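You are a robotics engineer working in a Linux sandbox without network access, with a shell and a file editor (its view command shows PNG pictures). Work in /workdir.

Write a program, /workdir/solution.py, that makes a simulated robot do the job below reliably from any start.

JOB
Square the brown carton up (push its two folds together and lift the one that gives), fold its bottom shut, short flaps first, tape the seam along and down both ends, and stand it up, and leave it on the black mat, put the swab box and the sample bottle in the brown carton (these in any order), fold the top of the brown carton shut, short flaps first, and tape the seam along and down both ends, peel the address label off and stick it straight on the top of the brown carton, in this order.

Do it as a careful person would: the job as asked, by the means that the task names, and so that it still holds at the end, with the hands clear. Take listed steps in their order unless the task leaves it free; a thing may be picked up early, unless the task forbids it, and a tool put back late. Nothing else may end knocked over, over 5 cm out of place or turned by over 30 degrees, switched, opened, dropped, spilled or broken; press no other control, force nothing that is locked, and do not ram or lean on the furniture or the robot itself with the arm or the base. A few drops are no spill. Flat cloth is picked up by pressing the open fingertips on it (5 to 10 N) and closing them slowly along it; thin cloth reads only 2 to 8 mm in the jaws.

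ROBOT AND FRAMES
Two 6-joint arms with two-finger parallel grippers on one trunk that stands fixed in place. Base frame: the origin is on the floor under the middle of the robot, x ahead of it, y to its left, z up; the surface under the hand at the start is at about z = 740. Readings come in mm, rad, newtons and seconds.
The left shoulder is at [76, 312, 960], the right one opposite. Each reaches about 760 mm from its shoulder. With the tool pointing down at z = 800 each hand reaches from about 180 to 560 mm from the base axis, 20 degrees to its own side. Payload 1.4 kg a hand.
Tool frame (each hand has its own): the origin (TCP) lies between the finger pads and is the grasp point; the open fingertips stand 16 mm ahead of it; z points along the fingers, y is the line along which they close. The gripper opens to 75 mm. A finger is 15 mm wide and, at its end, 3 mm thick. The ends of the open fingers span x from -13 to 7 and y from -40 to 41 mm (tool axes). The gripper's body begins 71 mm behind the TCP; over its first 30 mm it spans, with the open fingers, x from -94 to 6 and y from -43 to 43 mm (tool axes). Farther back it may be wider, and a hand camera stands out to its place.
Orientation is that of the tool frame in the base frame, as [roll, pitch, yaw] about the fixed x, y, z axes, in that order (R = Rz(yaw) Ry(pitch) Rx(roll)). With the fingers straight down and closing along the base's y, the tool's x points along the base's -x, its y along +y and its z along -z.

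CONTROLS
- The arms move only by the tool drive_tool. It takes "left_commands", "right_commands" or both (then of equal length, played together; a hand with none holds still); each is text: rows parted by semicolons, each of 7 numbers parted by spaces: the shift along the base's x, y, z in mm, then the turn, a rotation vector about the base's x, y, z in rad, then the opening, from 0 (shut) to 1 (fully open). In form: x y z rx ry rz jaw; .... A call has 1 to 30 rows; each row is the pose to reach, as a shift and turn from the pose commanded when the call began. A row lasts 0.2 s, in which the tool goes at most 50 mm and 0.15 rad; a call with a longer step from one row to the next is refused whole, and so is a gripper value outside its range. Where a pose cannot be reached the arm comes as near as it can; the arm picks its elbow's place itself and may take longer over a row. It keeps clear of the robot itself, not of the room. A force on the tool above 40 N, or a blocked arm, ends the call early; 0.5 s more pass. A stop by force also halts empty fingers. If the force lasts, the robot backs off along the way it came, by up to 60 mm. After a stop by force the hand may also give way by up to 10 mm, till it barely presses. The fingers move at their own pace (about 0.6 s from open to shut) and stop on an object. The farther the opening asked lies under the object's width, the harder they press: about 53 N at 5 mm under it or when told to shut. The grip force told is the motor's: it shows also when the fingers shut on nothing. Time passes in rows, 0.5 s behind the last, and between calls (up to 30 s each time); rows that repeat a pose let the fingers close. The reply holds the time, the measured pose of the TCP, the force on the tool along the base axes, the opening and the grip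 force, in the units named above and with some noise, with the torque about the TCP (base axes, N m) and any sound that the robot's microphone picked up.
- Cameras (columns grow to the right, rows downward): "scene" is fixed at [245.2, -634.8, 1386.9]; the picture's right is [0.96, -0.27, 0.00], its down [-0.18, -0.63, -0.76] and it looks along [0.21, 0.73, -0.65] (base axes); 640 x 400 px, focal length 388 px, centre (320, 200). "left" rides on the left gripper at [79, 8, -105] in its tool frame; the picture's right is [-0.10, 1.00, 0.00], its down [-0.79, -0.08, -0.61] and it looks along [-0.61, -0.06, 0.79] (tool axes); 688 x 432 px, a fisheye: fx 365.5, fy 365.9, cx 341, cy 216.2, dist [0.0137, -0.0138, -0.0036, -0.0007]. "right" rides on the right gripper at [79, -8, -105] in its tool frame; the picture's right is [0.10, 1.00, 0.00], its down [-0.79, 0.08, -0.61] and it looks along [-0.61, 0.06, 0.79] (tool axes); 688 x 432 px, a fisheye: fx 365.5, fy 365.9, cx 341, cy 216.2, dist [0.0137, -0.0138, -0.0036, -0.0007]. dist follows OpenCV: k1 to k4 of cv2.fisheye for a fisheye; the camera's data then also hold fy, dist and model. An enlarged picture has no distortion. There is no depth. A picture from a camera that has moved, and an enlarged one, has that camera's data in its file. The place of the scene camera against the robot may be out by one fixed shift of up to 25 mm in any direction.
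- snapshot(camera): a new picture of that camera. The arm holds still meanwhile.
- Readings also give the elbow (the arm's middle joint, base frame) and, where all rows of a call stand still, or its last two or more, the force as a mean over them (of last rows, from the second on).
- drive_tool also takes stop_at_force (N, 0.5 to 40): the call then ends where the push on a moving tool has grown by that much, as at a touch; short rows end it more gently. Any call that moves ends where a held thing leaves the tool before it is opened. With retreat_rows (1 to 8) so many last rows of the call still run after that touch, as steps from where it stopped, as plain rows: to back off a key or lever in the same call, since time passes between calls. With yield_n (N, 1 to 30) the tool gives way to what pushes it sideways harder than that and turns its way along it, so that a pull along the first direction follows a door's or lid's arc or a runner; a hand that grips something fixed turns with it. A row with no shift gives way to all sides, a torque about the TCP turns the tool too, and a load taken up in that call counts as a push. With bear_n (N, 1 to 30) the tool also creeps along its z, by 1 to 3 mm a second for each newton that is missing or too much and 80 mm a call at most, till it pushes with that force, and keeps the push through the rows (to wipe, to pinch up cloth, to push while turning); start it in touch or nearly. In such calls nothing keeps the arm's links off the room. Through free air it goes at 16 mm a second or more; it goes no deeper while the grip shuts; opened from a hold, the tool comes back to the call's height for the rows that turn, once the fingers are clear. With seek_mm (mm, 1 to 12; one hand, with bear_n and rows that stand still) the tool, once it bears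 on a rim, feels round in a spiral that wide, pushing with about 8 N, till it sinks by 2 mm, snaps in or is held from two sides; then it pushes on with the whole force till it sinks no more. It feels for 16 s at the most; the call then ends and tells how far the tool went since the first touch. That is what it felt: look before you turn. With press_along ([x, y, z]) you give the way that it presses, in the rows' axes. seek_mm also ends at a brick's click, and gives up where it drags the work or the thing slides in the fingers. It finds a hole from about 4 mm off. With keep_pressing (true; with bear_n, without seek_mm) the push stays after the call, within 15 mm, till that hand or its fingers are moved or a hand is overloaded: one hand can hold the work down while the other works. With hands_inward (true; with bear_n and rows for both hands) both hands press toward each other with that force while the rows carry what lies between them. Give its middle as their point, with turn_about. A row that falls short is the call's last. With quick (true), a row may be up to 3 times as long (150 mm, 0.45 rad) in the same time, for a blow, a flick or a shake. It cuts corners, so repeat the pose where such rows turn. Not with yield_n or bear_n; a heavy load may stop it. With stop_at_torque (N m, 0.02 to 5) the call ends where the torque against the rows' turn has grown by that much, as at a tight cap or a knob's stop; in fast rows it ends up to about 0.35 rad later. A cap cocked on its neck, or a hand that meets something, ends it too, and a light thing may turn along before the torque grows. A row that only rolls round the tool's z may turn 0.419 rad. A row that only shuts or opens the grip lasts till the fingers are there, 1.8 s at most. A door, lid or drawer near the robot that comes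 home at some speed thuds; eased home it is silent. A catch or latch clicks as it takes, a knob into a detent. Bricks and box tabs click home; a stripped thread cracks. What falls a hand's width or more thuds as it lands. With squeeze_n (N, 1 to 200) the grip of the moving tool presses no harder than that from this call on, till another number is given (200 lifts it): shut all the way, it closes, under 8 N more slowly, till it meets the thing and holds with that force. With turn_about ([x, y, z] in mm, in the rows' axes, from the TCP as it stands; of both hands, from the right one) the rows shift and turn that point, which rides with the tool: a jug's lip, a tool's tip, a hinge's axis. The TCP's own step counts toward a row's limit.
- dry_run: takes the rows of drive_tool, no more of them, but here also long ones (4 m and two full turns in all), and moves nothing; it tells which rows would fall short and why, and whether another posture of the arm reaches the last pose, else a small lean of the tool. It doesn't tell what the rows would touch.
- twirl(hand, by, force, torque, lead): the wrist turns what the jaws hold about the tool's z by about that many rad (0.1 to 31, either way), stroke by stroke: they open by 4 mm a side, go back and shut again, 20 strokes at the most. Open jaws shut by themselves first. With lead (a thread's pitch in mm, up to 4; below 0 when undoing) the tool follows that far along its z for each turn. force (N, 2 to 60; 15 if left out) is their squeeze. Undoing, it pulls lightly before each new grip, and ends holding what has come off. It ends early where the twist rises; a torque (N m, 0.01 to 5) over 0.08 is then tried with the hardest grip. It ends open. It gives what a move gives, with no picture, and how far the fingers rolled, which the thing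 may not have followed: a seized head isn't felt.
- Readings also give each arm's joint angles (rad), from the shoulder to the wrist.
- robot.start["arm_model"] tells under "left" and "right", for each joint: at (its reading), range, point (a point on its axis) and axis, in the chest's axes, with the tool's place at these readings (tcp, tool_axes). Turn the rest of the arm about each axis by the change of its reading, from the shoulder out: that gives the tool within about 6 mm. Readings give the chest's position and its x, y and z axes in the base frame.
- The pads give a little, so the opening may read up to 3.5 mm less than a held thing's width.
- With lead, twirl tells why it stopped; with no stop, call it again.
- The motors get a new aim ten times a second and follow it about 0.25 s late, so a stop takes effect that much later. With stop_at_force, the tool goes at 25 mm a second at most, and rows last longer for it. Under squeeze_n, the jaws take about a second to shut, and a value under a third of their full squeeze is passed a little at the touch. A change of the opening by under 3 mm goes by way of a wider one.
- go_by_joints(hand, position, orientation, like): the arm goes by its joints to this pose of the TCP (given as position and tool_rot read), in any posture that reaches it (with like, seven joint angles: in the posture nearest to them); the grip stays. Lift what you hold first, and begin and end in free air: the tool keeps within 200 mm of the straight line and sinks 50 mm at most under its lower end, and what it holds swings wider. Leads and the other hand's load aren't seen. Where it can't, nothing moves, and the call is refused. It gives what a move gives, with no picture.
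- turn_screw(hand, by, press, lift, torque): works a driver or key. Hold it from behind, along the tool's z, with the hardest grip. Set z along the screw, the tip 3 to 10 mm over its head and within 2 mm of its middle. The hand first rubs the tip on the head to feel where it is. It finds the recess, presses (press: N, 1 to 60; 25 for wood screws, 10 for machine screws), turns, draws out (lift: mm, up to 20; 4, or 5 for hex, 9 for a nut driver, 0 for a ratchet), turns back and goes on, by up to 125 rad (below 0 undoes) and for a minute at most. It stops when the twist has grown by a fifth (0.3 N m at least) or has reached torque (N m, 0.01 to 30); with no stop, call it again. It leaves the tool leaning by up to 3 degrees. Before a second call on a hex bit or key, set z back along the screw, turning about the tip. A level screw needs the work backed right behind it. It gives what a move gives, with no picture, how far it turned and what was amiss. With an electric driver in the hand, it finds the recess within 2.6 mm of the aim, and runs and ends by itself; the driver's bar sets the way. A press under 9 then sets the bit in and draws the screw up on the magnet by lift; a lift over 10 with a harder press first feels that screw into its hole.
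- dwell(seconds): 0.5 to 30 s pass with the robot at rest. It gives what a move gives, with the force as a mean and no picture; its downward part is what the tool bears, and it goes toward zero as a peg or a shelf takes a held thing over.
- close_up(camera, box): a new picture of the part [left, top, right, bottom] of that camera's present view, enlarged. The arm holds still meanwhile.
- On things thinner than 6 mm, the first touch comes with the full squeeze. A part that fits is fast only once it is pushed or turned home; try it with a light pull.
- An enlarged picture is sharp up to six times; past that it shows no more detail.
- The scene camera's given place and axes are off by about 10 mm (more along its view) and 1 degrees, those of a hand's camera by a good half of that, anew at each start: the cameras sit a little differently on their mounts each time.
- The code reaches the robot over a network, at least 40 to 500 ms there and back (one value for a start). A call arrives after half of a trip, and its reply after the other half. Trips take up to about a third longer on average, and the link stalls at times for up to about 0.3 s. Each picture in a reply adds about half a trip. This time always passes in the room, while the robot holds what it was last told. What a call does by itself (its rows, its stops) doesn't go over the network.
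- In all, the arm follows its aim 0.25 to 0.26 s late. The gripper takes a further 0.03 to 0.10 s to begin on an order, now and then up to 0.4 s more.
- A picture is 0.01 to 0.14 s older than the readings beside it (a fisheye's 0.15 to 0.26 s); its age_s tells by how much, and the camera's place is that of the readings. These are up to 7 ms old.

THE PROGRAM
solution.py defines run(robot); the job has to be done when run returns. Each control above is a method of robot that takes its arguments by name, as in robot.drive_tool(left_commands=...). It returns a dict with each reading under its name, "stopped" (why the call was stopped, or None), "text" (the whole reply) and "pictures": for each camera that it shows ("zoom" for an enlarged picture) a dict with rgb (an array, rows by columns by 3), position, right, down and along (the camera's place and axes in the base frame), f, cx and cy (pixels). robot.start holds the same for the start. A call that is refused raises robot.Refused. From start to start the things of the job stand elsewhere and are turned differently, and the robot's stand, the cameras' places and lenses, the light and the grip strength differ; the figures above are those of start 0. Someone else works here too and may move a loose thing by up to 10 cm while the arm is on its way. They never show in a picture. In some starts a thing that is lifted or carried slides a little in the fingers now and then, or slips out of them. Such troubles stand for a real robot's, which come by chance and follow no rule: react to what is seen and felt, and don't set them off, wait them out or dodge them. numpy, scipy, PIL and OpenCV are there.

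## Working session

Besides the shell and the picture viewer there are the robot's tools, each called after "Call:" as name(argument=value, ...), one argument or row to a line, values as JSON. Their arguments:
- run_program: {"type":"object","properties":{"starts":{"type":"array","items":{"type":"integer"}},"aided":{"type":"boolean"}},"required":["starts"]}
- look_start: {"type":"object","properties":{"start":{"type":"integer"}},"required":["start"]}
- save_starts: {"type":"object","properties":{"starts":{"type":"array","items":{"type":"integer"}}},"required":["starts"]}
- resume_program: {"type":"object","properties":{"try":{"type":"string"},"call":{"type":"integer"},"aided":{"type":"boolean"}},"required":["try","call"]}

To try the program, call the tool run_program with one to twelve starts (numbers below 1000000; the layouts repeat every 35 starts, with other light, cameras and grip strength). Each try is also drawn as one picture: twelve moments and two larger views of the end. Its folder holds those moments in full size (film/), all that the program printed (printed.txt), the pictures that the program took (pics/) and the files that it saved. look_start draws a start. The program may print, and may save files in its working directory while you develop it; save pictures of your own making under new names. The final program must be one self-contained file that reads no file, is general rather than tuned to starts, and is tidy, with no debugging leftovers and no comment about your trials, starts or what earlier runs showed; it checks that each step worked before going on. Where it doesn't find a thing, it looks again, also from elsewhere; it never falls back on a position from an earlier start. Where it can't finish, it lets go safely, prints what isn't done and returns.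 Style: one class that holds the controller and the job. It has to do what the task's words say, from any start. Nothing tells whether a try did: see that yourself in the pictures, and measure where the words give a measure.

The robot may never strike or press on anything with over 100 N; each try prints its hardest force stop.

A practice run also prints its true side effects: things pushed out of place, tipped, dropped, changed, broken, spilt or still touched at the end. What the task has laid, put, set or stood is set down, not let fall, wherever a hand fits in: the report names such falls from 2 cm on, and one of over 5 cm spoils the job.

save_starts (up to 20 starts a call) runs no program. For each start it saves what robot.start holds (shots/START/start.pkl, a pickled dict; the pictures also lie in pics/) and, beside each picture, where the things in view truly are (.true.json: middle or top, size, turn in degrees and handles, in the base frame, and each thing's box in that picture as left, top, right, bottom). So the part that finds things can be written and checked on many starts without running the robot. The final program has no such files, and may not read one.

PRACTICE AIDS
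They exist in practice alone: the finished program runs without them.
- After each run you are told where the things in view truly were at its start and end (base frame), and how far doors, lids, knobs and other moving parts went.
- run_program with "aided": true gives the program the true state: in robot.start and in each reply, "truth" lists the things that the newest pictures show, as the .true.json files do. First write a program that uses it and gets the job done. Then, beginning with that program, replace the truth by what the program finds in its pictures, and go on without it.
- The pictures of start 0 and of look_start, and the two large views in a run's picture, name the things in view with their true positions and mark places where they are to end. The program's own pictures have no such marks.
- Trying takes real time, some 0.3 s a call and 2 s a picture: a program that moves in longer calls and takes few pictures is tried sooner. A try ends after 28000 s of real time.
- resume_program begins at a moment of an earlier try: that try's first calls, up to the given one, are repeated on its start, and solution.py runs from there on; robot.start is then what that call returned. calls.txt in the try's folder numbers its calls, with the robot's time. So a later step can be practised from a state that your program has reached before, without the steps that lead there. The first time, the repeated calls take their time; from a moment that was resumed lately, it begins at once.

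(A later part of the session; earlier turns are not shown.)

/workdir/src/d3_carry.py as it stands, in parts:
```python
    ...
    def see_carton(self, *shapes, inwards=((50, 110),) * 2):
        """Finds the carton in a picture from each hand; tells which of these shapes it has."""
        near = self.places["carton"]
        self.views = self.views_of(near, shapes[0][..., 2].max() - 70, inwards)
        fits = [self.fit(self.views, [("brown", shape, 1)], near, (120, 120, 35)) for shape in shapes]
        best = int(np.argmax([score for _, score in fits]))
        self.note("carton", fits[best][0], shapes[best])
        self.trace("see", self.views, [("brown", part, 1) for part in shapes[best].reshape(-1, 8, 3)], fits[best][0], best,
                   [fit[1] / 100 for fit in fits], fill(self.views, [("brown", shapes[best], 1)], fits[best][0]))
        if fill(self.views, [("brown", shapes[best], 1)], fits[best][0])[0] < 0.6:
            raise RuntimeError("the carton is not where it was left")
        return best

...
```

Call:
run_program(
  starts=[116,118,119,120,124,125,127,128,130,132,134,138],
  aided=true,
)

```text
start 116: the program ran to its end; ended at 1175 s after 502 calls; force stops 0; side effects: none; picture: runs/106_start116/film.png
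truly, at the start (base frame, mm): brown carton middle [509.0, -41.0, 744.0], turned -118.0 degrees; black mat top [485.0, -50.0, 742.0], turned -90.0 degrees; swab box middle [504.0, 236.0, 760.0], turned 103.0 degrees; brown carton inside top [470.0, -20.0, 815.0], turned -118.0 degrees; sample bottle middle [418.0, 257.0, 777.0], turned -122.0 degrees; address label middle [618.0, 231.0, 815.0], turned -97.0 degrees; brown carton back bottom flap middle [367.0, -123.0, 753.0], turned to 0.0 degrees (shut 90.0, open 0.0); brown carton right bottom flap middle [356.0, -152.0, 746.0], turned to -0.0 degrees (shut 90.0, open 0.0); brown carton front bottom flap middle [433.0, 0.0, 744.0], turned to 0.0 degrees (shut 90.0, open 0.0); brown carton back wall middle [443.0, -164.0, 753.0], turned to 178.0 degrees (shut 90.0, open 0.0); brown carton left bottom flap middle [450.0, 25.0, 750.0], turned to 0.0 degrees (shut 90.0, open 0.0); brown carton left wall middle [523.0, -14.0, 750.0], turned to 2.0 degrees (shut 90.0, open 0.0); brown carton back top flap middle [519.0, -205.0, 753.0], turned to 0.0 degrees (shut 90.0, open 0.0); brown carton front top flap middle [585.0, -82.0, 744.0], turned to 0.0 degrees (shut 90.0, open 0.0); brown carton left top flap middle [596.0, -53.0, 750.0], turned to 0.0 degrees (shut 90.0, open 0.0)
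truly, at the end (base frame, mm): brown carton middle [523.0, -54.0, 794.0], turned -84.0 degrees; address label middle [450.0, -60.0, 847.0], turned -174.0 degrees; brown carton right top flap middle [458.0, -128.0, 840.0], turned to 92.1 degrees (shut 90.0, open 0.0); brown carton right wall middle [462.0, -163.0, 794.0], turned to 89.2 degrees (shut 90.0, open 0.0); brown carton back top flap middle [416.0, -66.0, 845.0], turned to 90.4 degrees (shut 90.0, open 0.0); brown carton back wall middle [381.0, -70.0, 794.0], turned to 90.8 degrees (shut 90.0, open 0.0); green tea towel middle [458.0, -526.0, 757.0]; brown carton front top flap middle [488.0, -58.0, 845.0], turned to 90.3 degrees (shut 90.0, open 0.0); brown carton left wall middle [442.0, 40.0, 794.0], turned to 89.2 degrees (shut 90.0, open 0.0); brown carton left top flap middle [446.0, 4.0, 841.0], turned to 90.4 degrees (shut 90.0, open 0.0)
truly, parts that move: brown carton back bottom flap turns from 90 (shut) to 0 (open) degrees: 0 at the start, 0 to 90.3 on the way, 90 at the end; brown carton right bottom flap turns from 90 (shut) to 0 (open) degrees: -0 at the start, -0 to 151.9 on the way, 89.7 at the end; brown carton front bottom flap turns from 90 (shut) to 0 (open) degrees: 0 at the start, 0 to 90.5 on the way, 90 at the end; brown carton back wall turns from 90 (shut) to 0 (open) degrees: 178 at the start, 45 to 178 on the way, 90.8 at the end; brown carton left bottom flap turns from 90 (shut) to 0 (open) degrees: 0 at the start, 0 to 149.7 on the way, 89.7 at the end; brown carton left wall turns from 90 (shut) to 0 (open) degrees: 2 at the start, 2 to 135 on the way, 89.2 at the end; brown carton back top flap turns from 90 (shut) to 0 (open) degrees: 0 at the start, 0 to 90.5 on the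 way, 90.4 at the end; brown carton front top flap turns from 90 (shut) to 0 (open) degrees: 0 at the start, -0.9 to 90.5 on the way, 90.3 at the end

start 118: the program ran to its end; ended at 1074 s after 515 calls; force stops 0; side effects: none; picture: runs/106_start118/film.png
truly, at the start (base frame, mm): brown carton middle [445.0, -35.0, 744.0], turned -81.0 degrees; black mat top [435.0, -50.0, 742.0], turned -90.0 degrees; swab box middle [464.0, 232.0, 760.0], turned 136.0 degrees; brown carton inside top [401.0, -42.0, 815.0], turned -81.0 degrees; sample bottle middle [365.0, 214.0, 777.0], turned -14.0 degrees; address label middle [597.0, 224.0, 815.0], turned -92.0 degrees; brown carton front bottom flap middle [360.0, -48.0, 744.0], turned to 0.0 degrees (shut 90.0, open 0.0); brown carton left bottom flap middle [359.0, -18.0, 750.0], turned to 0.0 degrees (shut 90.0, open 0.0); brown carton back bottom flap middle [381.0, -186.0, 753.0], turned to 0.0 degrees (shut 90.0, open 0.0); brown carton left wall middle [441.0, -5.0, 750.0], turned to 2.0 degrees (shut 90.0, open 0.0); brown carton back wall middle [466.0, -173.0, 753.0], turned to 178.0 degrees (shut 90.0, open 0.0); brown carton right wall middle [471.0, -203.0, 746.0], turned to 2.0 degrees (shut 90.0, open 0.0); brown carton left top flap middle [522.0, 7.0, 750.0], turned to 0.0 degrees (shut 90.0, open 0.0); brown carton front top flap middle [531.0, -22.0, 744.0], turned to 0.0 degrees (shut 90.0, open 0.0); brown carton back top flap middle [552.0, -160.0, 753.0], turned to 0.0 degrees (shut 90.0, open 0.0); red tape gun middle [464.0, -357.0, 769.0], turned 8.0 degrees
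truly, at the end (base frame, mm): brown carton middle [525.0, -61.0, 794.0], turned -86.0 degrees; address label middle [452.0, -74.0, 847.0], turned -176.0 degrees; brown carton right top flap middle [457.0, -136.0, 840.0], turned to 92.1 degrees (shut 90.0, open 0.0); red tape gun middle [461.0, -357.0, 769.0], turned 9.0 degrees; brown carton right wall middle [461.0, -172.0, 794.0], turned to 87.2 degrees (shut 90.0, open 0.0); brown carton back top flap middle [418.0, -76.0, 845.0], turned to 90.3 degrees (shut 90.0, open 0.0); brown carton back wall middle [382.0, -79.0, 794.0], turned to 92.8 degrees (shut 90.0, open 0.0); green tea towel middle [408.0, -526.0, 757.0]; brown carton front top flap middle [489.0, -64.0, 845.0], turned to 90.3 degrees (shut 90.0, open 0.0); brown carton left top flap middle [450.0, -4.0, 841.0], turned to 90.0 degrees (shut 90.0, open 0.0); brown carton left wall middle [446.0, 31.0, 794.0], turned to 87.2 degrees (shut 90.0, open 0.0)
truly, parts that move: brown carton front bottom flap turns from 90 (shut) to 0 (open) degrees: 0 at the start, 0 to 90.4 on the way, 90 at the end; brown carton left bottom flap turns from 90 (shut) to 0 (open) degrees: 0 at the start, 0 to 149.9 on the way, 89.7 at the end; brown carton back bottom flap turns from 90 (shut) to 0 (open) degrees: 0 at the start, 0 to 90.3 on the way, 90 at the end; brown carton left wall turns from 90 (shut) to 0 (open) degrees: 2 at the start, 2 to 135 on the way, 87.2 at the end; brown carton back wall turns from 90 (shut) to 0 (open) degrees: 178 at the start, 45 to 178 on the way, 92.8 at the end; brown carton right wall turns from 90 (shut) to 0 (open) degrees: 2 at the start, 2 to 135 on the way, 87.2 at the end; brown carton left top flap turns from 90 (shut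) to 0 (open) degrees: 0 at the start, 0 to 136.3 on the way, 90 at the end; brown carton front top flap turns from 90 (shut) to 0 (open) degrees: 0 at the start, -0.1 to 90.4 on the way, 90.3 at the end

start 119: the program ran to its end; ended at 1250 s after 565 calls; force stops 0; side effects: none; picture: runs/106_start119/film.png
truly, at the start (base frame, mm): brown carton middle [407.0, -12.0, 744.0], turned -57.0 degrees; black mat top [385.0, -50.0, 742.0], turned -90.0 degrees; swab box middle [442.0, 217.0, 760.0], turned 22.0 degrees; brown carton inside top [370.0, -36.0, 815.0], turned -57.0 degrees; sample bottle middle [310.0, 214.0, 777.0], turned 122.0 degrees; address label middle [550.0, 229.0, 815.0], turned -90.0 degrees; brown carton left bottom flap middle [322.0, -32.0, 750.0], turned to 0.0 degrees (shut 90.0, open 0.0); brown carton front bottom flap middle [335.0, -59.0, 744.0], turned to 0.0 degrees (shut 90.0, open 0.0); brown carton left wall middle [391.0, 13.0, 750.0], turned to 2.0 degrees (shut 90.0, open 0.0); brown carton back bottom flap middle [412.0, -176.0, 753.0], turned to 0.0 degrees (shut 90.0, open 0.0); brown carton left top flap middle [459.0, 59.0, 750.0], turned to 0.0 degrees (shut 90.0, open 0.0); label feeder middle [576.0, 229.0, 777.0], turned -90.0 degrees; brown carton front top flap middle [479.0, 36.0, 744.0], turned to 0.0 degrees (shut 90.0, open 0.0); brown carton back wall middle [484.0, -129.0, 753.0], turned to 178.0 degrees (shut 90.0, open 0.0); brown carton back top flap middle [556.0, -81.0, 753.0], turned to 0.0 degrees (shut 90.0, open 0.0); red tape gun middle [428.0, -369.0, 769.0], turned 4.0 degrees
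truly, at the end (base frame, mm): brown carton middle [514.0, -58.0, 794.0], turned -88.0 degrees; black mat top [385.0, -50.0, 742.0], turned -90.0 degrees; address label middle [439.0, -67.0, 847.0], turned -178.0 degrees; red tape gun middle [419.0, -367.0, 769.0], turned 5.0 degrees; brown carton right top flap middle [443.0, -130.0, 841.0], turned to 90.4 degrees (shut 90.0, open 0.0); green tea towel middle [358.0, -526.0, 757.0]; brown carton right wall middle [445.0, -165.0, 794.0], turned to 87.2 degrees (shut 90.0, open 0.0); brown carton back top flap middle [406.0, -68.0, 845.0], turned to 90.3 degrees (shut 90.0, open 0.0); brown carton back wall middle [370.0, -69.0, 794.0], turned to 92.8 degrees (shut 90.0, open 0.0); brown carton front top flap middle [478.0, -59.0, 845.0], turned to 90.3 degrees (shut 90.0, open 0.0); brown carton left wall middle [438.0, 38.0, 794.0], turned to 87.2 degrees (shut 90.0, open 0.0); brown carton left top flap middle [441.0, 3.0, 841.0], turned to 90.0 degrees (shut 90.0, open 0.0); label feeder middle [576.0, 229.0, 777.0], turned -90.0 degrees
truly, parts that move: brown carton left bottom flap turns from 90 (shut) to 0 (open) degrees: 0 at the start, -0.1 to 151.7 on the way, 89.7 at the end; brown carton front bottom flap turns from 90 (shut) to 0 (open) degrees: 0 at the start, 0 to 90.4 on the way, 90 at the end; brown carton left wall turns from 90 (shut) to 0 (open) degrees: 2 at the start, 2 to 135 on the way, 87.2 at the end; brown carton back bottom flap turns from 90 (shut) to 0 (open) degrees: 0 at the start, 0 to 90.3 on the way, 90 at the end; brown carton left top flap turns from 90 (shut) to 0 (open) degrees: 0 at the start, -0.4 to 136.4 on the way, 90 at the end; brown carton front top flap turns from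 90 (shut) to 0 (open) degrees: 0 at the start, -0.1 to 90.4 on the way, 90.3 at the end; brown carton back wall turns from 90 (shut) to 0 (open) degrees: 178 at the start, 45 to 178 on the way, 92.8 at the end; brown carton back top flap turns from 90 (shut) to 0 (open) degrees: 0 at the start, 0 to 90.4 on the way, 90.3 at the end

start 120: the program ran to its end; ended at 1127 s after 500 calls; force stops 0; side effects: none; picture: runs/106_start120/film.png
truly, at the start (base frame, mm): brown carton middle [427.0, -36.0, 744.0], turned -81.0 degrees; black mat top [485.0, 0.0, 742.0], turned -90.0 degrees; swab box middle [504.0, 291.0, 760.0], turned -150.0 degrees; brown carton inside top [383.0, -43.0, 815.0], turned -81.0 degrees; sample bottle middle [384.0, 235.0, 777.0], turned 72.0 degrees; address label middle [635.0, 279.0, 815.0], turned -91.0 degrees; brown carton front bottom flap middle [342.0, -49.0, 744.0], turned to 0.0 degrees (shut 90.0, open 0.0); brown carton left bottom flap middle [341.0, -19.0, 750.0], turned to 0.0 degrees (shut 90.0, open 0.0); brown carton back bottom flap middle [363.0, -188.0, 753.0], turned to 0.0 degrees (shut 90.0, open 0.0); brown carton left wall middle [422.0, -6.0, 750.0], turned to 2.0 degrees (shut 90.0, open 0.0); brown carton back wall middle [448.0, -175.0, 753.0], turned to 178.0 degrees (shut 90.0, open 0.0); brown carton left top flap middle [504.0, 6.0, 750.0], turned to 0.0 degrees (shut 90.0, open 0.0); brown carton front top flap middle [512.0, -23.0, 744.0], turned to 0.0 degrees (shut 90.0, open 0.0); brown carton back top flap middle [534.0, -161.0, 753.0], turned to 0.0 degrees (shut 90.0, open 0.0); label feeder middle [661.0, 278.0, 777.0], turned -91.0 degrees; red tape gun middle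 [567.0, -322.0, 769.0], turned 4.0 degrees
truly, at the end (base frame, mm): brown carton middle [536.0, -57.0, 794.0], turned -85.0 degrees; address label middle [463.0, -67.0, 847.0], turned -175.0 degrees; brown carton right top flap middle [470.0, -132.0, 840.0], turned to 92.6 degrees (shut 90.0, open 0.0); brown carton right wall middle [474.0, -167.0, 794.0], turned to 88.3 degrees (shut 90.0, open 0.0); brown carton back top flap middle [429.0, -71.0, 845.0], turned to 90.4 degrees (shut 90.0, open 0.0); brown carton back wall middle [394.0, -74.0, 794.0], turned to 91.7 degrees (shut 90.0, open 0.0); green tea towel middle [458.0, -476.0, 757.0]; brown carton front top flap middle [501.0, -60.0, 845.0], turned to 90.3 degrees (shut 90.0, open 0.0); brown carton left wall middle [456.0, 36.0, 794.0], turned to 88.3 degrees (shut 90.0, open 0.0); red tape gun middle [562.0, -323.0, 769.0], turned 6.0 degrees; brown carton left top flap middle [460.0, 0.0, 841.0], turned to 90.6 degrees (shut 90.0, open 0.0)
truly, parts that move: brown carton front bottom flap turns from 90 (shut) to 0 (open) degrees: 0 at the start, 0 to 90.4 on the way, 90 at the end; brown carton left bottom flap turns from 90 (shut) to 0 (open) degrees: 0 at the start, 0 to 151.2 on the way, 89.7 at the end; brown carton back bottom flap turns from 90 (shut) to 0 (open) degrees: 0 at the start, 0 to 90.3 on the way, 90 at the end; brown carton left wall turns from 90 (shut) to 0 (open) degrees: 2 at the start, 2 to 135 on the way, 88.3 at the end; brown carton back wall turns from 90 (shut) to 0 (open) degrees: 178 at the start, 45 to 178 on the way, 91.7 at the end; brown carton left top flap turns from 90 (shut) to 0 (open) degrees: 0 at the start, -1.4 to 136.4 on the way, 90.6 at the end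; brown carton front top flap turns from 90 (shut) to 0 (open) degrees: 0 at the start, -0.7 to 90.5 on the way, 90.3 at the end; brown carton back top flap turns from 90 (shut) to 0 (open) degrees: 0 at the start, -0.7 to 90.5 on the way, 90.4 at the end

start 124: the program ran to its end; ended at 1216 s after 512 calls; force stops 0; side effects: none; picture: runs/106_start124/film.png
truly, at the start (base frame, mm): brown carton middle [485.0, -61.0, 744.0], turned -78.0 degrees; black mat top [485.0, -100.0, 742.0], turned -90.0 degrees; swab box middle [556.0, 161.0, 760.0], turned 86.0 degrees; brown carton inside top [441.0, -70.0, 815.0], turned -78.0 degrees; sample bottle middle [457.0, 189.0, 777.0], turned 78.0 degrees; address label middle [644.0, 172.0, 815.0], turned -97.0 degrees; brown carton front bottom flap middle [400.0, -79.0, 744.0], turned to 0.0 degrees (shut 90.0, open 0.0); brown carton left bottom flap middle [398.0, -49.0, 750.0], turned to 0.0 degrees (shut 90.0, open 0.0); brown carton back bottom flap middle [430.0, -216.0, 753.0], turned to 0.0 degrees (shut 90.0, open 0.0); brown carton left wall middle [478.0, -31.0, 750.0], turned to 2.0 degrees (shut 90.0, open 0.0); brown carton back wall middle [515.0, -197.0, 753.0], turned to 178.0 degrees (shut 90.0, open 0.0); brown carton left top flap middle [559.0, -14.0, 750.0], turned to 0.0 degrees (shut 90.0, open 0.0); brown carton front top flap middle [569.0, -42.0, 744.0], turned to 0.0 degrees (shut 90.0, open 0.0); brown carton back top flap middle [599.0, -179.0, 753.0], turned to 0.0 degrees (shut 90.0, open 0.0); red tape gun middle [514.0, -396.0, 769.0], turned 10.0 degrees
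truly, at the end (base frame, mm): brown carton middle [516.0, -78.0, 794.0], turned -88.0 degrees; address label middle [445.0, -86.0, 847.0], turned -179.0 degrees; brown carton right top flap middle [446.0, -150.0, 841.0], turned to 90.9 degrees (shut 90.0, open 0.0); brown carton right wall middle [449.0, -186.0, 794.0], turned to 87.2 degrees (shut 90.0, open 0.0); brown carton back top flap middle [408.0, -89.0, 845.0], turned to 90.3 degrees (shut 90.0, open 0.0); brown carton back wall middle [373.0, -90.0, 794.0], turned to 92.8 degrees (shut 90.0, open 0.0); red tape gun middle [510.0, -396.0, 769.0], turned 11.0 degrees; brown carton front top flap middle [480.0, -79.0, 845.0], turned to 90.3 degrees (shut 90.0, open 0.0); brown carton left top flap middle [443.0, -18.0, 841.0], turned to 90.0 degrees (shut 90.0, open 0.0); green tea towel middle [458.0, -576.0, 757.0]; brown carton left wall middle [440.0, 18.0, 794.0], turned to 87.2 degrees (shut 90.0, open 0.0)
truly, parts that move: brown carton front bottom flap turns from 90 (shut) to 0 (open) degrees: 0 at the start, 0 to 90.4 on the way, 90 at the end; brown carton left bottom flap turns from 90 (shut) to 0 (open) degrees: 0 at the start, 0 to 149.5 on the way, 89.7 at the end; brown carton back bottom flap turns from 90 (shut) to 0 (open) degrees: 0 at the start, 0 to 90.3 on the way, 90 at the end; brown carton left wall turns from 90 (shut) to 0 (open) degrees: 2 at the start, 2 to 135 on the way, 87.2 at the end; brown carton back wall turns from 90 (shut) to 0 (open) degrees: 178 at the start, 45 to 178 on the way, 92.8 at the end; brown carton left top flap turns from 90 (shut) to 0 (open) degrees: 0 at the start, -1.1 to 136.4 on the way, 90 at the end; brown carton front top flap turns from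 90 (shut) to 0 (open) degrees: 0 at the start, -1.6 to 90.5 on the way, 90.3 at the end; brown carton back top flap turns from 90 (shut) to 0 (open) degrees: 0 at the start, 0 to 90.4 on the way, 90.3 at the end

start 125: the program ran to its end; ended at 1059 s after 485 calls; force stops 0; side effects: none; picture: runs/106_start125/film.png
truly, at the start (base frame, mm): brown carton middle [428.0, -27.0, 744.0], turned -68.0 degrees; black mat top [435.0, -50.0, 742.0], turned -90.0 degrees; swab box middle [400.0, 251.0, 760.0], turned 17.0 degrees; brown carton inside top [386.0, -44.0, 815.0], turned -68.0 degrees; sample bottle middle [501.0, 178.0, 777.0], turned -93.0 degrees; address label middle [619.0, 213.0, 815.0], turned -105.0 degrees; brown carton left bottom flap middle [340.0, -30.0, 750.0], turned to 0.0 degrees (shut 90.0, open 0.0); brown carton front bottom flap middle [348.0, -59.0, 744.0], turned to 0.0 degrees (shut 90.0, open 0.0); brown carton back bottom flap middle [399.0, -189.0, 753.0], turned to 0.0 degrees (shut 90.0, open 0.0); brown carton left wall middle [417.0, 1.0, 750.0], turned to 2.0 degrees (shut 90.0, open 0.0); brown carton right bottom flap middle [414.0, -215.0, 746.0], turned to -0.0 degrees (shut 90.0, open 0.0); brown carton left top flap middle [493.0, 32.0, 750.0], turned to 0.0 degrees (shut 90.0, open 0.0); brown carton back wall middle [480.0, -157.0, 753.0], turned to 178.0 degrees (shut 90.0, open 0.0); brown carton right wall middle [491.0, -185.0, 746.0], turned to 2.0 degrees (shut 90.0, open 0.0); brown carton front top flap middle [508.0, 5.0, 744.0], turned to 0.0 degrees (shut 90.0, open 0.0); label feeder middle [644.0, 206.0, 777.0], turned -105.0 degrees
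truly, at the end (base frame, mm): brown carton middle [524.0, -55.0, 794.0], turned -86.0 degrees; address label middle [453.0, -62.0, 847.0], turned -175.0 degrees; brown carton right top flap middle [457.0, -127.0, 840.0], turned to 91.9 degrees (shut 90.0, open 0.0); brown carton right wall middle [460.0, -163.0, 794.0], turned to 89.0 degrees (shut 90.0, open 0.0); green tea towel middle [408.0, -526.0, 757.0]; red tape gun middle [477.0, -372.0, 769.0], turned 5.0 degrees; brown carton back top flap middle [416.0, -65.0, 845.0], turned to 90.3 degrees (shut 90.0, open 0.0); brown carton back wall middle [381.0, -68.0, 794.0], turned to 91.0 degrees (shut 90.0, open 0.0); brown carton front top flap middle [488.0, -57.0, 845.0], turned to 89.9 degrees (shut 90.0, open 0.0); brown carton left wall middle [444.0, 40.0, 794.0], turned to 89.0 degrees (shut 90.0, open 0.0); brown carton left top flap middle [447.0, 5.0, 841.0], turned to 90.0 degrees (shut 90.0, open 0.0)
truly, parts that move: brown carton left bottom flap turns from 90 (shut) to 0 (open) degrees: 0 at the start, 0 to 151.9 on the way, 89.7 at the end; brown carton front bottom flap turns from 90 (shut) to 0 (open) degrees: 0 at the start, 0 to 90.4 on the way, 90 at the end; brown carton back bottom flap turns from 90 (shut) to 0 (open) degrees: 0 at the start, 0 to 90.4 on the way, 90 at the end; brown carton left wall turns from 90 (shut) to 0 (open) degrees: 2 at the start, 2 to 135 on the way, 89 at the end; brown carton right bottom flap turns from 90 (shut) to 0 (open) degrees: -0 at the start, -0 to 149.9 on the way, 89.7 at the end; brown carton left top flap turns from 90 (shut) to 0 (open) degrees: 0 at the start, 0 to 136.4 on the way, 90 at the end; brown carton back wall turns from 90 (shut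) to 0 (open) degrees: 178 at the start, 45 to 178 on the way, 91 at the end; brown carton right wall turns from 90 (shut) to 0 (open) degrees: 2 at the start, 2 to 135 on the way, 89 at the end

start 127: the program ran to its end; ended at 1552 s after 693 calls; force stops 0; side effects: none; picture: runs/106_start127/film.png
truly, at the start (base frame, mm): brown carton middle [380.0, 70.0, 744.0], turned -90.0 degrees; black mat top [385.0, 0.0, 742.0], turned -90.0 degrees; swab box middle [383.0, 231.0, 760.0], turned -176.0 degrees; brown carton inside top [335.0, 70.0, 815.0], turned -90.0 degrees; sample bottle middle [256.0, 332.0, 777.0], turned -107.0 degrees; address label middle [540.0, 275.0, 815.0], turned -90.0 degrees; brown carton back bottom flap middle [294.0, -70.0, 753.0], turned to 0.0 degrees (shut 90.0, open 0.0); brown carton front bottom flap middle [294.0, 70.0, 744.0], turned to 0.0 degrees (shut 90.0, open 0.0); brown carton left bottom flap middle [298.0, 100.0, 750.0], turned to 0.0 degrees (shut 90.0, open 0.0); brown carton right bottom flap middle [298.0, -100.0, 746.0], turned to -0.0 degrees (shut 90.0, open 0.0); brown carton back wall middle [380.0, -70.0, 753.0], turned to 178.0 degrees (shut 90.0, open 0.0); brown carton left wall middle [380.0, 100.0, 750.0], turned to 2.0 degrees (shut 90.0, open 0.0); brown carton right wall middle [380.0, -100.0, 746.0], turned to 2.0 degrees (shut 90.0, open 0.0); brown carton back top flap middle [466.0, -70.0, 753.0], turned to 0.0 degrees (shut 90.0, open 0.0); brown carton front top flap middle [466.0, 70.0, 744.0], turned to 0.0 degrees (shut 90.0, open 0.0); brown carton left top flap middle [462.0, 100.0, 750.0], turned to 0.0 degrees (shut 90.0, open 0.0)
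truly, at the end (base frame, mm): brown carton middle [501.0, -58.0, 794.0], turned -88.0 degrees; black mat top [385.0, 0.0, 742.0], turned -90.0 degrees; address label middle [426.0, -66.0, 847.0], turned -175.0 degrees; green tea towel middle [358.0, -476.0, 757.0]; red tape gun middle [409.0, -298.0, 769.0], turned 11.0 degrees; brown carton right top flap middle [430.0, -131.0, 841.0], turned to 90.3 degrees (shut 90.0, open 0.0); brown carton right wall middle [433.0, -166.0, 794.0], turned to 87.2 degrees (shut 90.0, open 0.0); brown carton back top flap middle [393.0, -70.0, 845.0], turned to 90.3 degrees (shut 90.0, open 0.0); brown carton back wall middle [357.0, -71.0, 794.0], turned to 92.8 degrees (shut 90.0, open 0.0); brown carton front top flap middle [465.0, -60.0, 845.0], turned to 90.3 degrees (shut 90.0, open 0.0); brown carton left wall middle [424.0, 37.0, 794.0], turned to 87.2 degrees (shut 90.0, open 0.0); label feeder middle [566.0, 275.0, 777.0], turned -90.0 degrees; brown carton left top flap middle [428.0, 2.0, 841.0], turned to 90.0 degrees (shut 90.0, open 0.0); red cloth middle [327.0, -662.0, 757.0]
truly, parts that move: brown carton back bottom flap turns from 90 (shut) to 0 (open) degrees: 0 at the start, 0 to 90.4 on the way, 90 at the end; brown carton front bottom flap turns from 90 (shut) to 0 (open) degrees: 0 at the start, 0 to 90.4 on the way, 90 at the end; brown carton left bottom flap turns from 90 (shut) to 0 (open) degrees: 0 at the start, 0 to 153.5 on the way, 89.7 at the end; brown carton right bottom flap turns from 90 (shut) to 0 (open) degrees: -0 at the start, -0 to 153.9 on the way, 89.7 at the end; brown carton back wall turns from 90 (shut) to 0 (open) degrees: 178 at the start, 45 to 178 on the way, 92.8 at the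 end; brown carton left wall turns from 90 (shut) to 0 (open) degrees: 2 at the start, 2 to 135 on the way, 87.2 at the end; brown carton right wall turns from 90 (shut) to 0 (open) degrees: 2 at the start, 2 to 135 on the way, 87.2 at the end; brown carton back top flap turns from 90 (shut) to 0 (open) degrees: 0 at the start, 0 to 90.4 on the way, 90.3 at the end

start 128: the program ran to its end; ended at 1115 s after 519 calls; force stops 0; side effects: none; picture: runs/106_start128/film.png
truly, at the start (base frame, mm): brown carton middle [471.0, 9.0, 744.0], turned -65.0 degrees; black mat top [435.0, -50.0, 742.0], turned -90.0 degrees; swab box middle [476.0, 222.0, 760.0], turned 102.0 degrees; brown carton inside top [430.0, -10.0, 815.0], turned -65.0 degrees; sample bottle middle [324.0, 210.0, 777.0], turned -165.0 degrees; address label middle [573.0, 236.0, 815.0], turned -90.0 degrees; brown carton left bottom flap middle [383.0, 1.0, 750.0], turned to 0.0 degrees (shut 90.0, open 0.0); brown carton front bottom flap middle [393.0, -28.0, 744.0], turned to 0.0 degrees (shut 90.0, open 0.0); brown carton left wall middle [458.0, 36.0, 750.0], turned to 2.0 degrees (shut 90.0, open 0.0); brown carton back bottom flap middle [452.0, -155.0, 753.0], turned to 0.0 degrees (shut 90.0, open 0.0); brown carton back wall middle [530.0, -118.0, 753.0], turned to 178.0 degrees (shut 90.0, open 0.0); label feeder middle [599.0, 236.0, 777.0], turned -90.0 degrees; brown carton left top flap middle [532.0, 71.0, 750.0], turned to 0.0 degrees (shut 90.0, open 0.0); brown carton front top flap middle [549.0, 45.0, 744.0], turned to 0.0 degrees (shut 90.0, open 0.0); brown carton back top flap middle [608.0, -81.0, 753.0], turned to 0.0 degrees (shut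 90.0, open 0.0)
truly, at the end (base frame, mm): brown carton middle [511.0, -67.0, 794.0], turned -88.0 degrees; address label middle [436.0, -76.0, 847.0], turned -177.0 degrees; brown carton right top flap middle [441.0, -137.0, 840.0], turned to 91.1 degrees (shut 90.0, open 0.0); brown carton right wall middle [443.0, -173.0, 794.0], turned to 89.0 degrees (shut 90.0, open 0.0); brown carton back top flap middle [403.0, -74.0, 845.0], turned to 90.4 degrees (shut 90.0, open 0.0); brown carton back wall middle [367.0, -75.0, 794.0], turned to 91.0 degrees (shut 90.0, open 0.0); green tea towel middle [408.0, -526.0, 757.0]; red tape gun middle [488.0, -363.0, 769.0], turned 6.0 degrees; brown carton front top flap middle [475.0, -69.0, 845.0], turned to 90.3 degrees (shut 90.0, open 0.0); brown carton left top flap middle [436.0, -5.0, 841.0], turned to 90.3 degrees (shut 90.0, open 0.0); brown carton left wall middle [434.0, 31.0, 794.0], turned to 89.0 degrees (shut 90.0, open 0.0); label feeder middle [599.0, 236.0, 777.0], turned -90.0 degrees
truly, parts that move: brown carton left bottom flap turns from 90 (shut) to 0 (open) degrees: 0 at the start, 0 to 151.1 on the way, 89.7 at the end; brown carton front bottom flap turns from 90 (shut) to 0 (open) degrees: 0 at the start, 0 to 90.4 on the way, 90 at the end; brown carton left wall turns from 90 (shut) to 0 (open) degrees: 2 at the start, 2 to 135 on the way, 89 at the end; brown carton back bottom flap turns from 90 (shut) to 0 (open) degrees: 0 at the start, 0 to 90.3 on the way, 90 at the end; brown carton back wall turns from 90 (shut) to 0 (open) degrees: 178 at the start, 45 to 178 on the way, 91 at the end; brown carton left top flap turns from 90 (shut) to 0 (open) degrees: 0 at the start, 0 to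 136.3 on the way, 90.3 at the end; brown carton front top flap turns from 90 (shut) to 0 (open) degrees: 0 at the start, -0.9 to 90.4 on the way, 90.3 at the end; brown carton back top flap turns from 90 (shut) to 0 (open) degrees: 0 at the start, -0.3 to 90.5 on the way, 90.4 at the end

start 130: the program ran to its end; ended at 168 s after 89 calls; force stops 0; side effects: none; picture: runs/106_start130/film.png
truly, at the start (base frame, mm): brown carton middle [453.0, -125.0, 744.0], turned -79.0 degrees; black mat top [485.0, -150.0, 742.0], turned -90.0 degrees; swab box middle [427.0, 145.0, 760.0], turned -136.0 degrees; brown carton inside top [410.0, -133.0, 815.0], turned -79.0 degrees; sample bottle middle [659.0, -56.0, 777.0], turned -168.0 degrees; address label middle [604.0, 120.0, 815.0], turned -102.0 degrees; brown carton left bottom flap middle [367.0, -111.0, 750.0], turned to 0.0 degrees (shut 90.0, open 0.0); brown carton front bottom flap middle [369.0, -141.0, 744.0], turned to 0.0 degrees (shut 90.0, open 0.0); brown carton back bottom flap middle [396.0, -279.0, 753.0], turned to 0.0 degrees (shut 90.0, open 0.0); brown carton left wall middle [448.0, -95.0, 750.0], turned to 2.0 degrees (shut 90.0, open 0.0); brown carton right bottom flap middle [405.0, -307.0, 746.0], turned to -0.0 degrees (shut 90.0, open 0.0); brown carton back wall middle [480.0, -262.0, 753.0], turned to 178.0 degrees (shut 90.0, open 0.0); brown carton right wall middle [486.0, -292.0, 746.0], turned to 2.0 degrees (shut 90.0, open 0.0); brown carton left top flap middle [529.0, -79.0, 750.0], turned to 0.0 degrees (shut 90.0, open 0.0); brown carton front top flap middle [538.0, -108.0, 744.0], turned to 0.0 degrees (shut 90.0, open 0.0); brown carton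 back top flap middle [565.0, -245.0, 753.0], turned to 0.0 degrees (shut 90.0, open 0.0)
truly, at the end (base frame, mm): black mat top [485.0, -150.0, 742.0], turned -90.0 degrees; swab box middle [427.0, 145.0, 760.0], turned -136.0 degrees; brown carton inside top [410.0, -133.0, 815.0], turned -79.0 degrees; sample bottle middle [659.0, -56.0, 777.0], turned -168.0 degrees; address label middle [604.0, 120.0, 815.0], turned -102.0 degrees; brown carton back bottom flap middle [396.0, -279.0, 753.0], turned to 0.0 degrees (shut 90.0, open 0.0); brown carton right bottom flap middle [405.0, -307.0, 746.0], turned to -0.0 degrees (shut 90.0, open 0.0); brown carton front bottom flap middle [369.0, -141.0, 744.0], turned to 0.0 degrees (shut 90.0, open 0.0); brown carton left bottom flap middle [367.0, -111.0, 750.0], turned to 0.0 degrees (shut 90.0, open 0.0); brown carton back wall middle [480.0, -262.0, 753.0], turned to 178.0 degrees (shut 90.0, open 0.0); brown carton right wall middle [486.0, -292.0, 746.0], turned to 2.0 degrees (shut 90.0, open 0.0); red tape gun middle [512.0, -437.0, 769.0], turned 9.0 degrees; brown carton left wall middle [448.0, -95.0, 750.0], turned to 2.0 degrees (shut 90.0, open 0.0); brown carton back top flap middle [565.0, -245.0, 753.0], turned to 0.0 degrees (shut 90.0, open 0.0); green tea towel middle [458.0, -626.0, 757.0]
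truly, parts that move: brown carton left bottom flap turns from 90 (shut) to 0 (open) degrees: 0 at the start, 0 to 0 on the way, 0 at the end; brown carton front bottom flap turns from 90 (shut) to 0 (open) degrees: 0 at the start, 0 to 0 on the way, 0 at the end; brown carton back bottom flap turns from 90 (shut) to 0 (open) degrees: 0 at the start, 0 to 0 on the way, 0 at the end; brown carton left wall turns from 90 (shut) to 0 (open) degrees: 2 at the start, 2 to 2 on the way, 2 at the end; brown carton right bottom flap turns from 90 (shut) to 0 (open) degrees: -0 at the start, -0 to -0 on the way, -0 at the end; brown carton back wall turns from 90 (shut) to 0 (open) degrees: 178 at the start, 178 to 178 on the way, 178 at the end; brown carton right wall turns from 90 (shut) to 0 (open) degrees: 2 at the start, 2 to 2 on the way, 2 at the end; brown carton left top flap turns from 90 (shut) to 0 (open) degrees: 0 at the start, 0 to 0 on the way, 0 at the end

start 132: the program ran to its end; ended at 1248 s after 513 calls; force stops 0; side effects: none; picture: runs/106_start132/film.png
truly, at the start (base frame, mm): brown carton middle [474.0, -26.0, 744.0], turned -79.0 degrees; black mat top [435.0, -50.0, 742.0], turned -90.0 degrees; swab box middle [466.0, 238.0, 760.0], turned -100.0 degrees; brown carton inside top [431.0, -35.0, 815.0], turned -79.0 degrees; sample bottle middle [342.0, 246.0, 777.0], turned 4.0 degrees; address label middle [560.0, 222.0, 815.0], turned -101.0 degrees; brown carton front bottom flap middle [390.0, -43.0, 744.0], turned to 0.0 degrees (shut 90.0, open 0.0); brown carton back bottom flap middle [417.0, -180.0, 753.0], turned to 0.0 degrees (shut 90.0, open 0.0); brown carton left bottom flap middle [388.0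, -13.0, 750.0], turned to 0.0 degrees (shut 90.0, open 0.0); brown carton right bottom flap middle [427.0, -209.0, 746.0], turned to -0.0 degrees (shut 90.0, open 0.0); brown carton left wall middle [468.0, 3.0, 750.0], turned to 2.0 degrees (shut 90.0, open 0.0); brown carton back wall middle [502.0, -163.0, 753.0], turned to 178.0 degrees (shut 90.0, open 0.0); brown carton left top flap middle [549.0, 19.0, 750.0], turned to 0.0 degrees (shut 90.0, open 0.0); brown carton front top flap middle [559.0, -9.0, 744.0], turned to 0.0 degrees (shut 90.0, open 0.0); brown carton back top flap middle [586.0, -147.0, 753.0], turned to 0.0 degrees (shut 90.0, open 0.0); red tape gun middle [464.0, -350.0, 769.0], turned 10.0 degrees
truly, at the end (base frame, mm): brown carton middle [519.0, -65.0, 794.0], turned -87.0 degrees; address label middle [445.0, -76.0, 847.0], turned -178.0 degrees; brown carton right top flap middle [451.0, -137.0, 840.0], turned to 91.4 degrees (shut 90.0, open 0.0); brown carton right wall middle [453.0, -173.0, 794.0], turned to 88.5 degrees (shut 90.0, open 0.0); red tape gun middle [459.0, -350.0, 769.0], turned 11.0 degrees; brown carton back top flap middle [412.0, -75.0, 845.0], turned to 90.4 degrees (shut 90.0, open 0.0); brown carton back wall middle [376.0, -77.0, 794.0], turned to 91.5 degrees (shut 90.0, open 0.0); green tea towel middle [408.0, -526.0, 757.0]; brown carton front top flap middle [484.0, -67.0, 845.0], turned to 90.3 degrees (shut 90.0, open 0.0); brown carton left wall middle [442.0, 31.0, 794.0], turned to 88.5 degrees (shut 90.0, open 0.0); brown carton left top flap middle [445.0, -5.0, 841.0], turned to 90.0 degrees (shut 90.0, open 0.0); label feeder middle [586.0, 217.0, 777.0], turned -101.0 degrees
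truly, parts that move: brown carton front bottom flap turns from 90 (shut) to 0 (open) degrees: 0 at the start, 0 to 90.4 on the way, 90 at the end; brown carton back bottom flap turns from 90 (shut) to 0 (open) degrees: 0 at the start, 0 to 90.4 on the way, 90 at the end; brown carton left bottom flap turns from 90 (shut) to 0 (open) degrees: 0 at the start, 0 to 149.4 on the way, 89.7 at the end; brown carton right bottom flap turns from 90 (shut) to 0 (open) degrees: -0 at the start, -0 to 151.6 on the way, 89.7 at the end; brown carton left wall turns from 90 (shut) to 0 (open) degrees: 2 at the start, 2 to 135 on the way, 88.5 at the end; brown carton back wall turns from 90 (shut) to 0 (open) degrees: 178 at the start, 45 to 178 on the way, 91.5 at the end; brown carton left top flap turns from 90 (shut) to 0 (open) degrees: 0 at the start, -0.2 to 136.4 on the way, 90 at the end; brown carton front top flap turns from 90 (shut) to 0 (open) degrees: 0 at the start, -0.8 to 90.5 on the way, 90.3 at the end

start 134: the program ran to its end; ended at 1402 s after 537 calls; force stops 0; side effects: none; picture: runs/106_start134/film.png
truly, at the start (base frame, mm): brown carton middle [396.0, 10.0, 744.0], turned -107.0 degrees; black mat top [385.0, -50.0, 742.0], turned -90.0 degrees; swab box middle [442.0, 225.0, 760.0], turned -18.0 degrees; brown carton inside top [354.0, 23.0, 815.0], turned -107.0 degrees; sample bottle middle [315.0, 227.0, 777.0], turned -132.0 degrees; address label middle [554.0, 223.0, 815.0], turned -88.0 degrees; brown carton back wall middle [355.0, -124.0, 753.0], turned to 178.0 degrees (shut 90.0, open 0.0); brown carton back bottom flap middle [272.0, -98.0, 753.0], turned to 0.0 degrees (shut 90.0, open 0.0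); brown carton right wall middle [346.0, -153.0, 746.0], turned to 2.0 degrees (shut 90.0, open 0.0); brown carton right bottom flap middle [267.0, -128.0, 746.0], turned to -0.0 degrees (shut 90.0, open 0.0); brown carton back top flap middle [437.0, -149.0, 753.0], turned to 0.0 degrees (shut 90.0, open 0.0); brown carton right top flap middle [425.0, -177.0, 746.0], turned to -0.0 degrees (shut 90.0, open 0.0); brown carton front bottom flap middle [314.0, 35.0, 744.0], turned to 0.0 degrees (shut 90.0, open 0.0); brown carton left wall middle [405.0, 39.0, 750.0], turned to 2.0 degrees (shut 90.0, open 0.0); brown carton left bottom flap middle [326.0, 63.0, 750.0], turned to 0.0 degrees (shut 90.0, open 0.0); brown carton front top flap middle [479.0, -16.0, 744.0], turned to 0.0 degrees (shut 90.0, open 0.0)
truly, at the end (base frame, mm): brown carton middle [504.0, -79.0, 794.0], turned -91.0 degrees; black mat top [385.0, -50.0, 742.0], turned -90.0 degrees; address label middle [430.0, -80.0, 847.0], turned -180.0 degrees; brown carton right top flap middle [430.0, -146.0, 840.0], turned to 92.3 degrees (shut 90.0, open 0.0); red tape gun middle [424.0, -347.0, 769.0], turned 14.0 degrees; brown carton right wall middle [431.0, -181.0, 794.0], turned to 88.1 degrees (shut 90.0, open 0.0); brown carton back top flap middle [396.0, -81.0, 845.0], turned to 90.3 degrees (shut 90.0, open 0.0); green tea towel middle [358.0, -526.0, 757.0]; brown carton back wall middle [361.0, -81.0, 794.0], turned to 91.9 degrees (shut 90.0, open 0.0); brown carton front top flap middle [469.0, -78.0, 845.0], turned to 90.3 degrees (shut 90.0, open 0.0); brown carton left top flap middle [435.0, -13.0, 841.0], turned to 90.0 degrees (shut 90.0, open 0.0); brown carton left wall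 middle [434.0, 22.0, 794.0], turned to 88.1 degrees (shut 90.0, open 0.0); label feeder middle [580.0, 223.0, 777.0], turned -88.0 degrees
truly, parts that move: brown carton back wall turns from 90 (shut) to 0 (open) degrees: 178 at the start, 45 to 178 on the way, 91.9 at the end; brown carton back bottom flap turns from 90 (shut) to 0 (open) degrees: 0 at the start, 0 to 90.1 on the way, 90 at the end; brown carton right wall turns from 90 (shut) to 0 (open) degrees: 2 at the start, 2 to 135 on the way, 88.1 at the end; brown carton right bottom flap turns from 90 (shut) to 0 (open) degrees: -0 at the start, -0 to 150.9 on the way, 89.7 at the end; brown carton back top flap turns from 90 (shut) to 0 (open) degrees: 0 at the start, -1.5 to 90.5 on the way, 90.3 at the end; brown carton right top flap turns from 90 (shut) to 0 (open) degrees: -0 at the start, -0 to 152.2 on the way, 92.3 at the end; brown carton front bottom flap turns from 90 (shut) to 0 (open) degrees: 0 at the start, 0 to 90.4 on the way, 90 at the end; brown carton left wall turns from 90 (shut) to 0 (open) degrees: 2 at the start, 2 to 135 on the way, 88.1 at the end

start 138: the program ran to its end; ended at 1148 s after 500 calls; force stops 0; side effects: none; picture: runs/106_start138/film.png
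truly, at the start (base frame, mm): brown carton middle [480.0, -30.0, 744.0], turned -90.0 degrees; black mat top [485.0, -100.0, 742.0], turned -90.0 degrees; swab box middle [502.0, 192.0, 760.0], turned -168.0 degrees; brown carton inside top [435.0, -30.0, 815.0], turned -90.0 degrees; sample bottle middle [380.0, 238.0, 777.0], turned -66.0 degrees; address label middle [640.0, 175.0, 815.0], turned -90.0 degrees; brown carton back bottom flap middle [394.0, -170.0, 753.0], turned to 0.0 degrees (shut 90.0, open 0.0); brown carton front bottom flap middle [394.0, -30.0, 744.0], turned to 0.0 degrees (shut 90.0, open 0.0); brown carton left bottom flap middle [398.0, 0.0, 750.0], turned to 0.0 degrees (shut 90.0, open 0.0); brown carton right bottom flap middle [398.0, -200.0, 746.0], turned to -0.0 degrees (shut 90.0, open 0.0); brown carton back wall middle [480.0, -170.0, 753.0], turned to 178.0 degrees (shut 90.0, open 0.0); brown carton left wall middle [480.0, 0.0, 750.0], turned to 2.0 degrees (shut 90.0, open 0.0); brown carton right wall middle [480.0, -200.0, 746.0], turned to 2.0 degrees (shut 90.0, open 0.0); brown carton back top flap middle [566.0, -170.0, 753.0], turned to 0.0 degrees (shut 90.0, open 0.0); brown carton front top flap middle [566.0, -30.0, 744.0], turned to 0.0 degrees (shut 90.0, open 0.0); brown carton left top flap middle [562.0, 0.0, 750.0], turned to 0.0 degrees (shut 90.0, open 0.0)
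truly, at the end (base frame, mm): brown carton middle [533.0, -61.0, 794.0], turned -87.0 degrees; address label middle [462.0, -71.0, 847.0], turned -178.0 degrees; brown carton right top flap middle [464.0, -134.0, 841.0], turned to 91.0 degrees (shut 90.0, open 0.0); brown carton right wall middle [467.0, -170.0, 794.0], turned to 87.2 degrees (shut 90.0, open 0.0); brown carton back top flap middle [426.0, -73.0, 845.0], turned to 90.3 degrees (shut 90.0, open 0.0); brown carton back wall middle [390.0, -75.0, 794.0], turned to 92.8 degrees (shut 90.0, open 0.0); red tape gun middle [509.0, -398.0, 769.0], turned 10.0 degrees; brown carton front top flap middle [498.0, -63.0, 845.0], turned to 90.3 degrees (shut 90.0, open 0.0); green tea towel middle [458.0, -576.0, 757.0]; brown carton left wall middle [457.0, 34.0, 794.0], turned to 87.2 degrees (shut 90.0, open 0.0); brown carton left top flap middle [460.0, -2.0, 841.0], turned to 90.0 degrees (shut 90.0, open 0.0)
truly, parts that move: brown carton back bottom flap turns from 90 (shut) to 0 (open) degrees: 0 at the start, 0 to 90.3 on the way, 90 at the end; brown carton front bottom flap turns from 90 (shut) to 0 (open) degrees: 0 at the start, 0 to 90.4 on the way, 90 at the end; brown carton left bottom flap turns from 90 (shut) to 0 (open) degrees: 0 at the start, 0 to 149.5 on the way, 89.7 at the end; brown carton right bottom flap turns from 90 (shut) to 0 (open) degrees: -0 at the start, -0 to 150.3 on the way, 89.7 at the end; brown carton back wall turns from 90 (shut) to 0 (open) degrees: 178 at the start, 45 to 178 on the way, 92.8 at the end; brown carton left wall turns from 90 (shut) to 0 (open) degrees: 2 at the start, 2 to 135 on the way, 87.2 at the end; brown carton right wall turns from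 90 (shut) to 0 (open) degrees: 2 at the start, 2 to 135 on the way, 87.2 at the end; brown carton back top flap turns from 90 (shut) to 0 (open) degrees: 0 at the start, -0.2 to 90.4 on the way, 90.3 at the end
```

```bash
cd /workdir; G='TROUBLE|END|Not done|leant|stopped' W=200 N=9 ./logs | grep -v hardest | sed 's/C[=~].*//; s/; the commanded.*//; s/RuntimeError//; s/<_d[a-z]*//g' | cut -c1-170; cat runs/106_start130/log.txt | cut -c1-200 | head -70
```

```text
== 106_start116
END calls 502 cpu 64 time 1174.9 troubles 0 MB 279
== 106_start118
   [268] stopped in row 11 (left hand): the held thing left the tool
TROUBLE drive<travel<stow ('a move was cut short: stopped in row 11 (left hand): the held thing left the tool
END calls 515 cpu 69 time 1074.2 troubles 1 MB 275
== 106_start119
END calls 565 cpu 79 time 1249.6 troubles 0 MB 277
== 106_start120
END calls 500 cpu 64 time 1127.0 troubles 0 MB 278
== 106_start124
END calls 512 cpu 61 time 1215.5 troubles 0 MB 275
== 106_start125
END calls 485 cpu 66 time 1058.9 troubles 0 MB 322
== 106_start127
TROUBLE align_flat<square ('the flat carton does not come to a place where it can be opened')
END calls 693 cpu 137 time 1552.2 troubles 1 MB 323
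== 106_start128
   [469] stopped in row 3 (left hand): the held thing left the tool
TROUBLE drive<peel<label ('a move was cut short: stopped in row 3 (left hand): the held thing left the tool
END calls 519 cpu 69 time 1115.0 troubles 1 MB 277
== 106_start130
TROUBLE move<reach<pick<fetch<make_room ('the left hand cannot reach [677. -62. 816.]')
TROUBLE move<reach<pick<fetch<make_room ('the left hand cannot reach [692. -66. 816.]')
TROUBLE move<reach<pick<fetch<make_room ('the left hand cannot reach [677. -61. 816.]')
TROUBLE move<reach<pick<fetch<make_room ('the left hand cannot reach [691. -63. 816.]')
TROUBLE move<reach<pick<fetch<make_room ('the left hand cannot reach [677. -60. 816.]')
Not done: make room; square the carton up; lay the tape gun ready; stand the carton on end; fold the short bottom flaps; fold and tape the long bottom flaps; stand the ca
END calls 89 cpu 16 time 168.4 troubles 5 MB 279
== 106_start132
   [462] stopped in row 3 (left hand): the held thing left the tool
TROUBLE drive<peel<label ('a move was cut short: stopped in row 3 (left hand): the held thing left the tool
END calls 513 cpu 71 time 1247.9 troubles 1 MB 279
== 106_start134
END calls 537 cpu 74 time 1401.9 troubles 0 MB 276
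== 106_start138
TROUBLE drive<drive ('a move was cut short: out of reach')
END calls 500 cpu 59 time 1148.0 troubles 1 MB 279
DONE 0 survey the table call 24 time 45.9
mat(1.8 4 0.4) flat(0.3 -1.9 0.2) apex (6 13 -12 15) (11 9 9 9) gun(-0.9 2.5 0.8) box(4 1.0 0.3) bottle(1.5 -2.0 0.0) label(2.3 -0.7 0.0)
24 plan box False (0.0 0.0 0.0 12) 28
24 plan bottle False (-30 12 0.0 0.0) -694
25 plan bottle True (-31 56 0.0 0.0) 12
27 locate bottle (675 -61 0.4) (13 -8 0.0) 0.8 1.0 C=[ 455 -122  744] y-79 t0 
29 locate bottle (677 -62 0.4) (2.7 -1.4 0.0) 0.8 1.0 C~[ 455 -122  744] y-79 t0 
TROUBLE move<_dmove<reach<pick<fetch<make_room RuntimeError('the left hand cannot reach [677. -62. 816.]')
34 plan box False (0.0 0.0 0.0 12) 28
34 plan bottle False (-31 12 0.0 0.0) -778
35 plan bottle True (-24 60 0.0 0.0) 2.9
37 locate bottle (678 -62 0.4) (0.9 -0.5 0.0) 0.8 1.0 C~[ 455 -122  744] y-79 t0 
40 locate bottle (692 -66 0.4) (13 -3 0.0) 1.0 1.0 C~[ 455 -122  744] y-79 t0 
TROUBLE move<_dmove<reach<pick<fetch<make_room RuntimeError('the left hand cannot reach [692. -66. 816.]')
45 plan box False (0.0 0.0 0.0 12) 28
45 plan bottle False (-30 12 0.0 0.0) -844
46 plan bottle True (-31 60 0.0 0.0) -48
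50 locate bottle (661 -55 0.4) (-30 11 0.0) 0.8 1.0 C~[ 455 -122  744] y-79 t0 
50 plan bottle True (-31 56 0.0 0.0) 12
52 locate bottle (676 -60 0.4) (15 -6 0.0) 0.8 1.0 C=[ 455 -122  744] y-79 t0 
54 locate bottle (677 -61 0.4) (0.4 -0.6 0.0) 0.8 1.0 C~[ 455 -122  744] y-79 t0 
TROUBLE move<_dmove<reach<pick<fetch<make_room RuntimeError('the left hand cannot reach [677. -61. 816.]')
59 plan box False (0.0 0.0 0.0 12) 28
59 plan bottle False (-31 12 0.0 0.0) -773
60 plan bottle True (-23 60 0.0 0.0) 4
62 locate bottle (678 -59 0.4) (1.6 2.0 0.0) 0.8 1.0 C~[ 455 -122  744] y-79 t0 
65 locate bottle (691 -63 0.4) (13 -5 0.0) 0.9 1.0 C~[ 455 -122  744] y-79 t0 
TROUBLE move<_dmove<reach<pick<fetch<make_room RuntimeError('the left hand cannot reach [691. -63. 816.]')
70 plan box False (0.0 0.0 0.0 12) 28
70 plan bottle False (-30 12 0.0 0.0) -838
71 plan bottle True (-30 60 0.0 0.0) -43
75 locate bottle (661 -55 0.4) (-30 9 0.0) 0.8 1.0 C~[ 455 -122  744] y-79 t0 
75 plan bottle True (-31 56 0.0 0.0) 12
77 locate bottle (676 -60 0.4) (15 -5 0.0) 0.8 1.0 C=[ 455 -122  744] y-79 t0 
79 locate bottle (677 -60 0.4) (0.9 -0.4 0.0) 0.8 1.0 C~[ 455 -122  744] y-79 t0 
TROUBLE move<_dmove<reach<pick<fetch<make_room RuntimeError('the left hand cannot reach [677. -60. 816.]')
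Not done: make room; square the carton up; lay the tape gun ready; stand the carton on end; fold the short bottom flaps; fold and tape the long bottom flaps; stand the carton up; put the swab box in; 
END calls 89 cpu 16 time 168.4 troubles 5 MB 279
```

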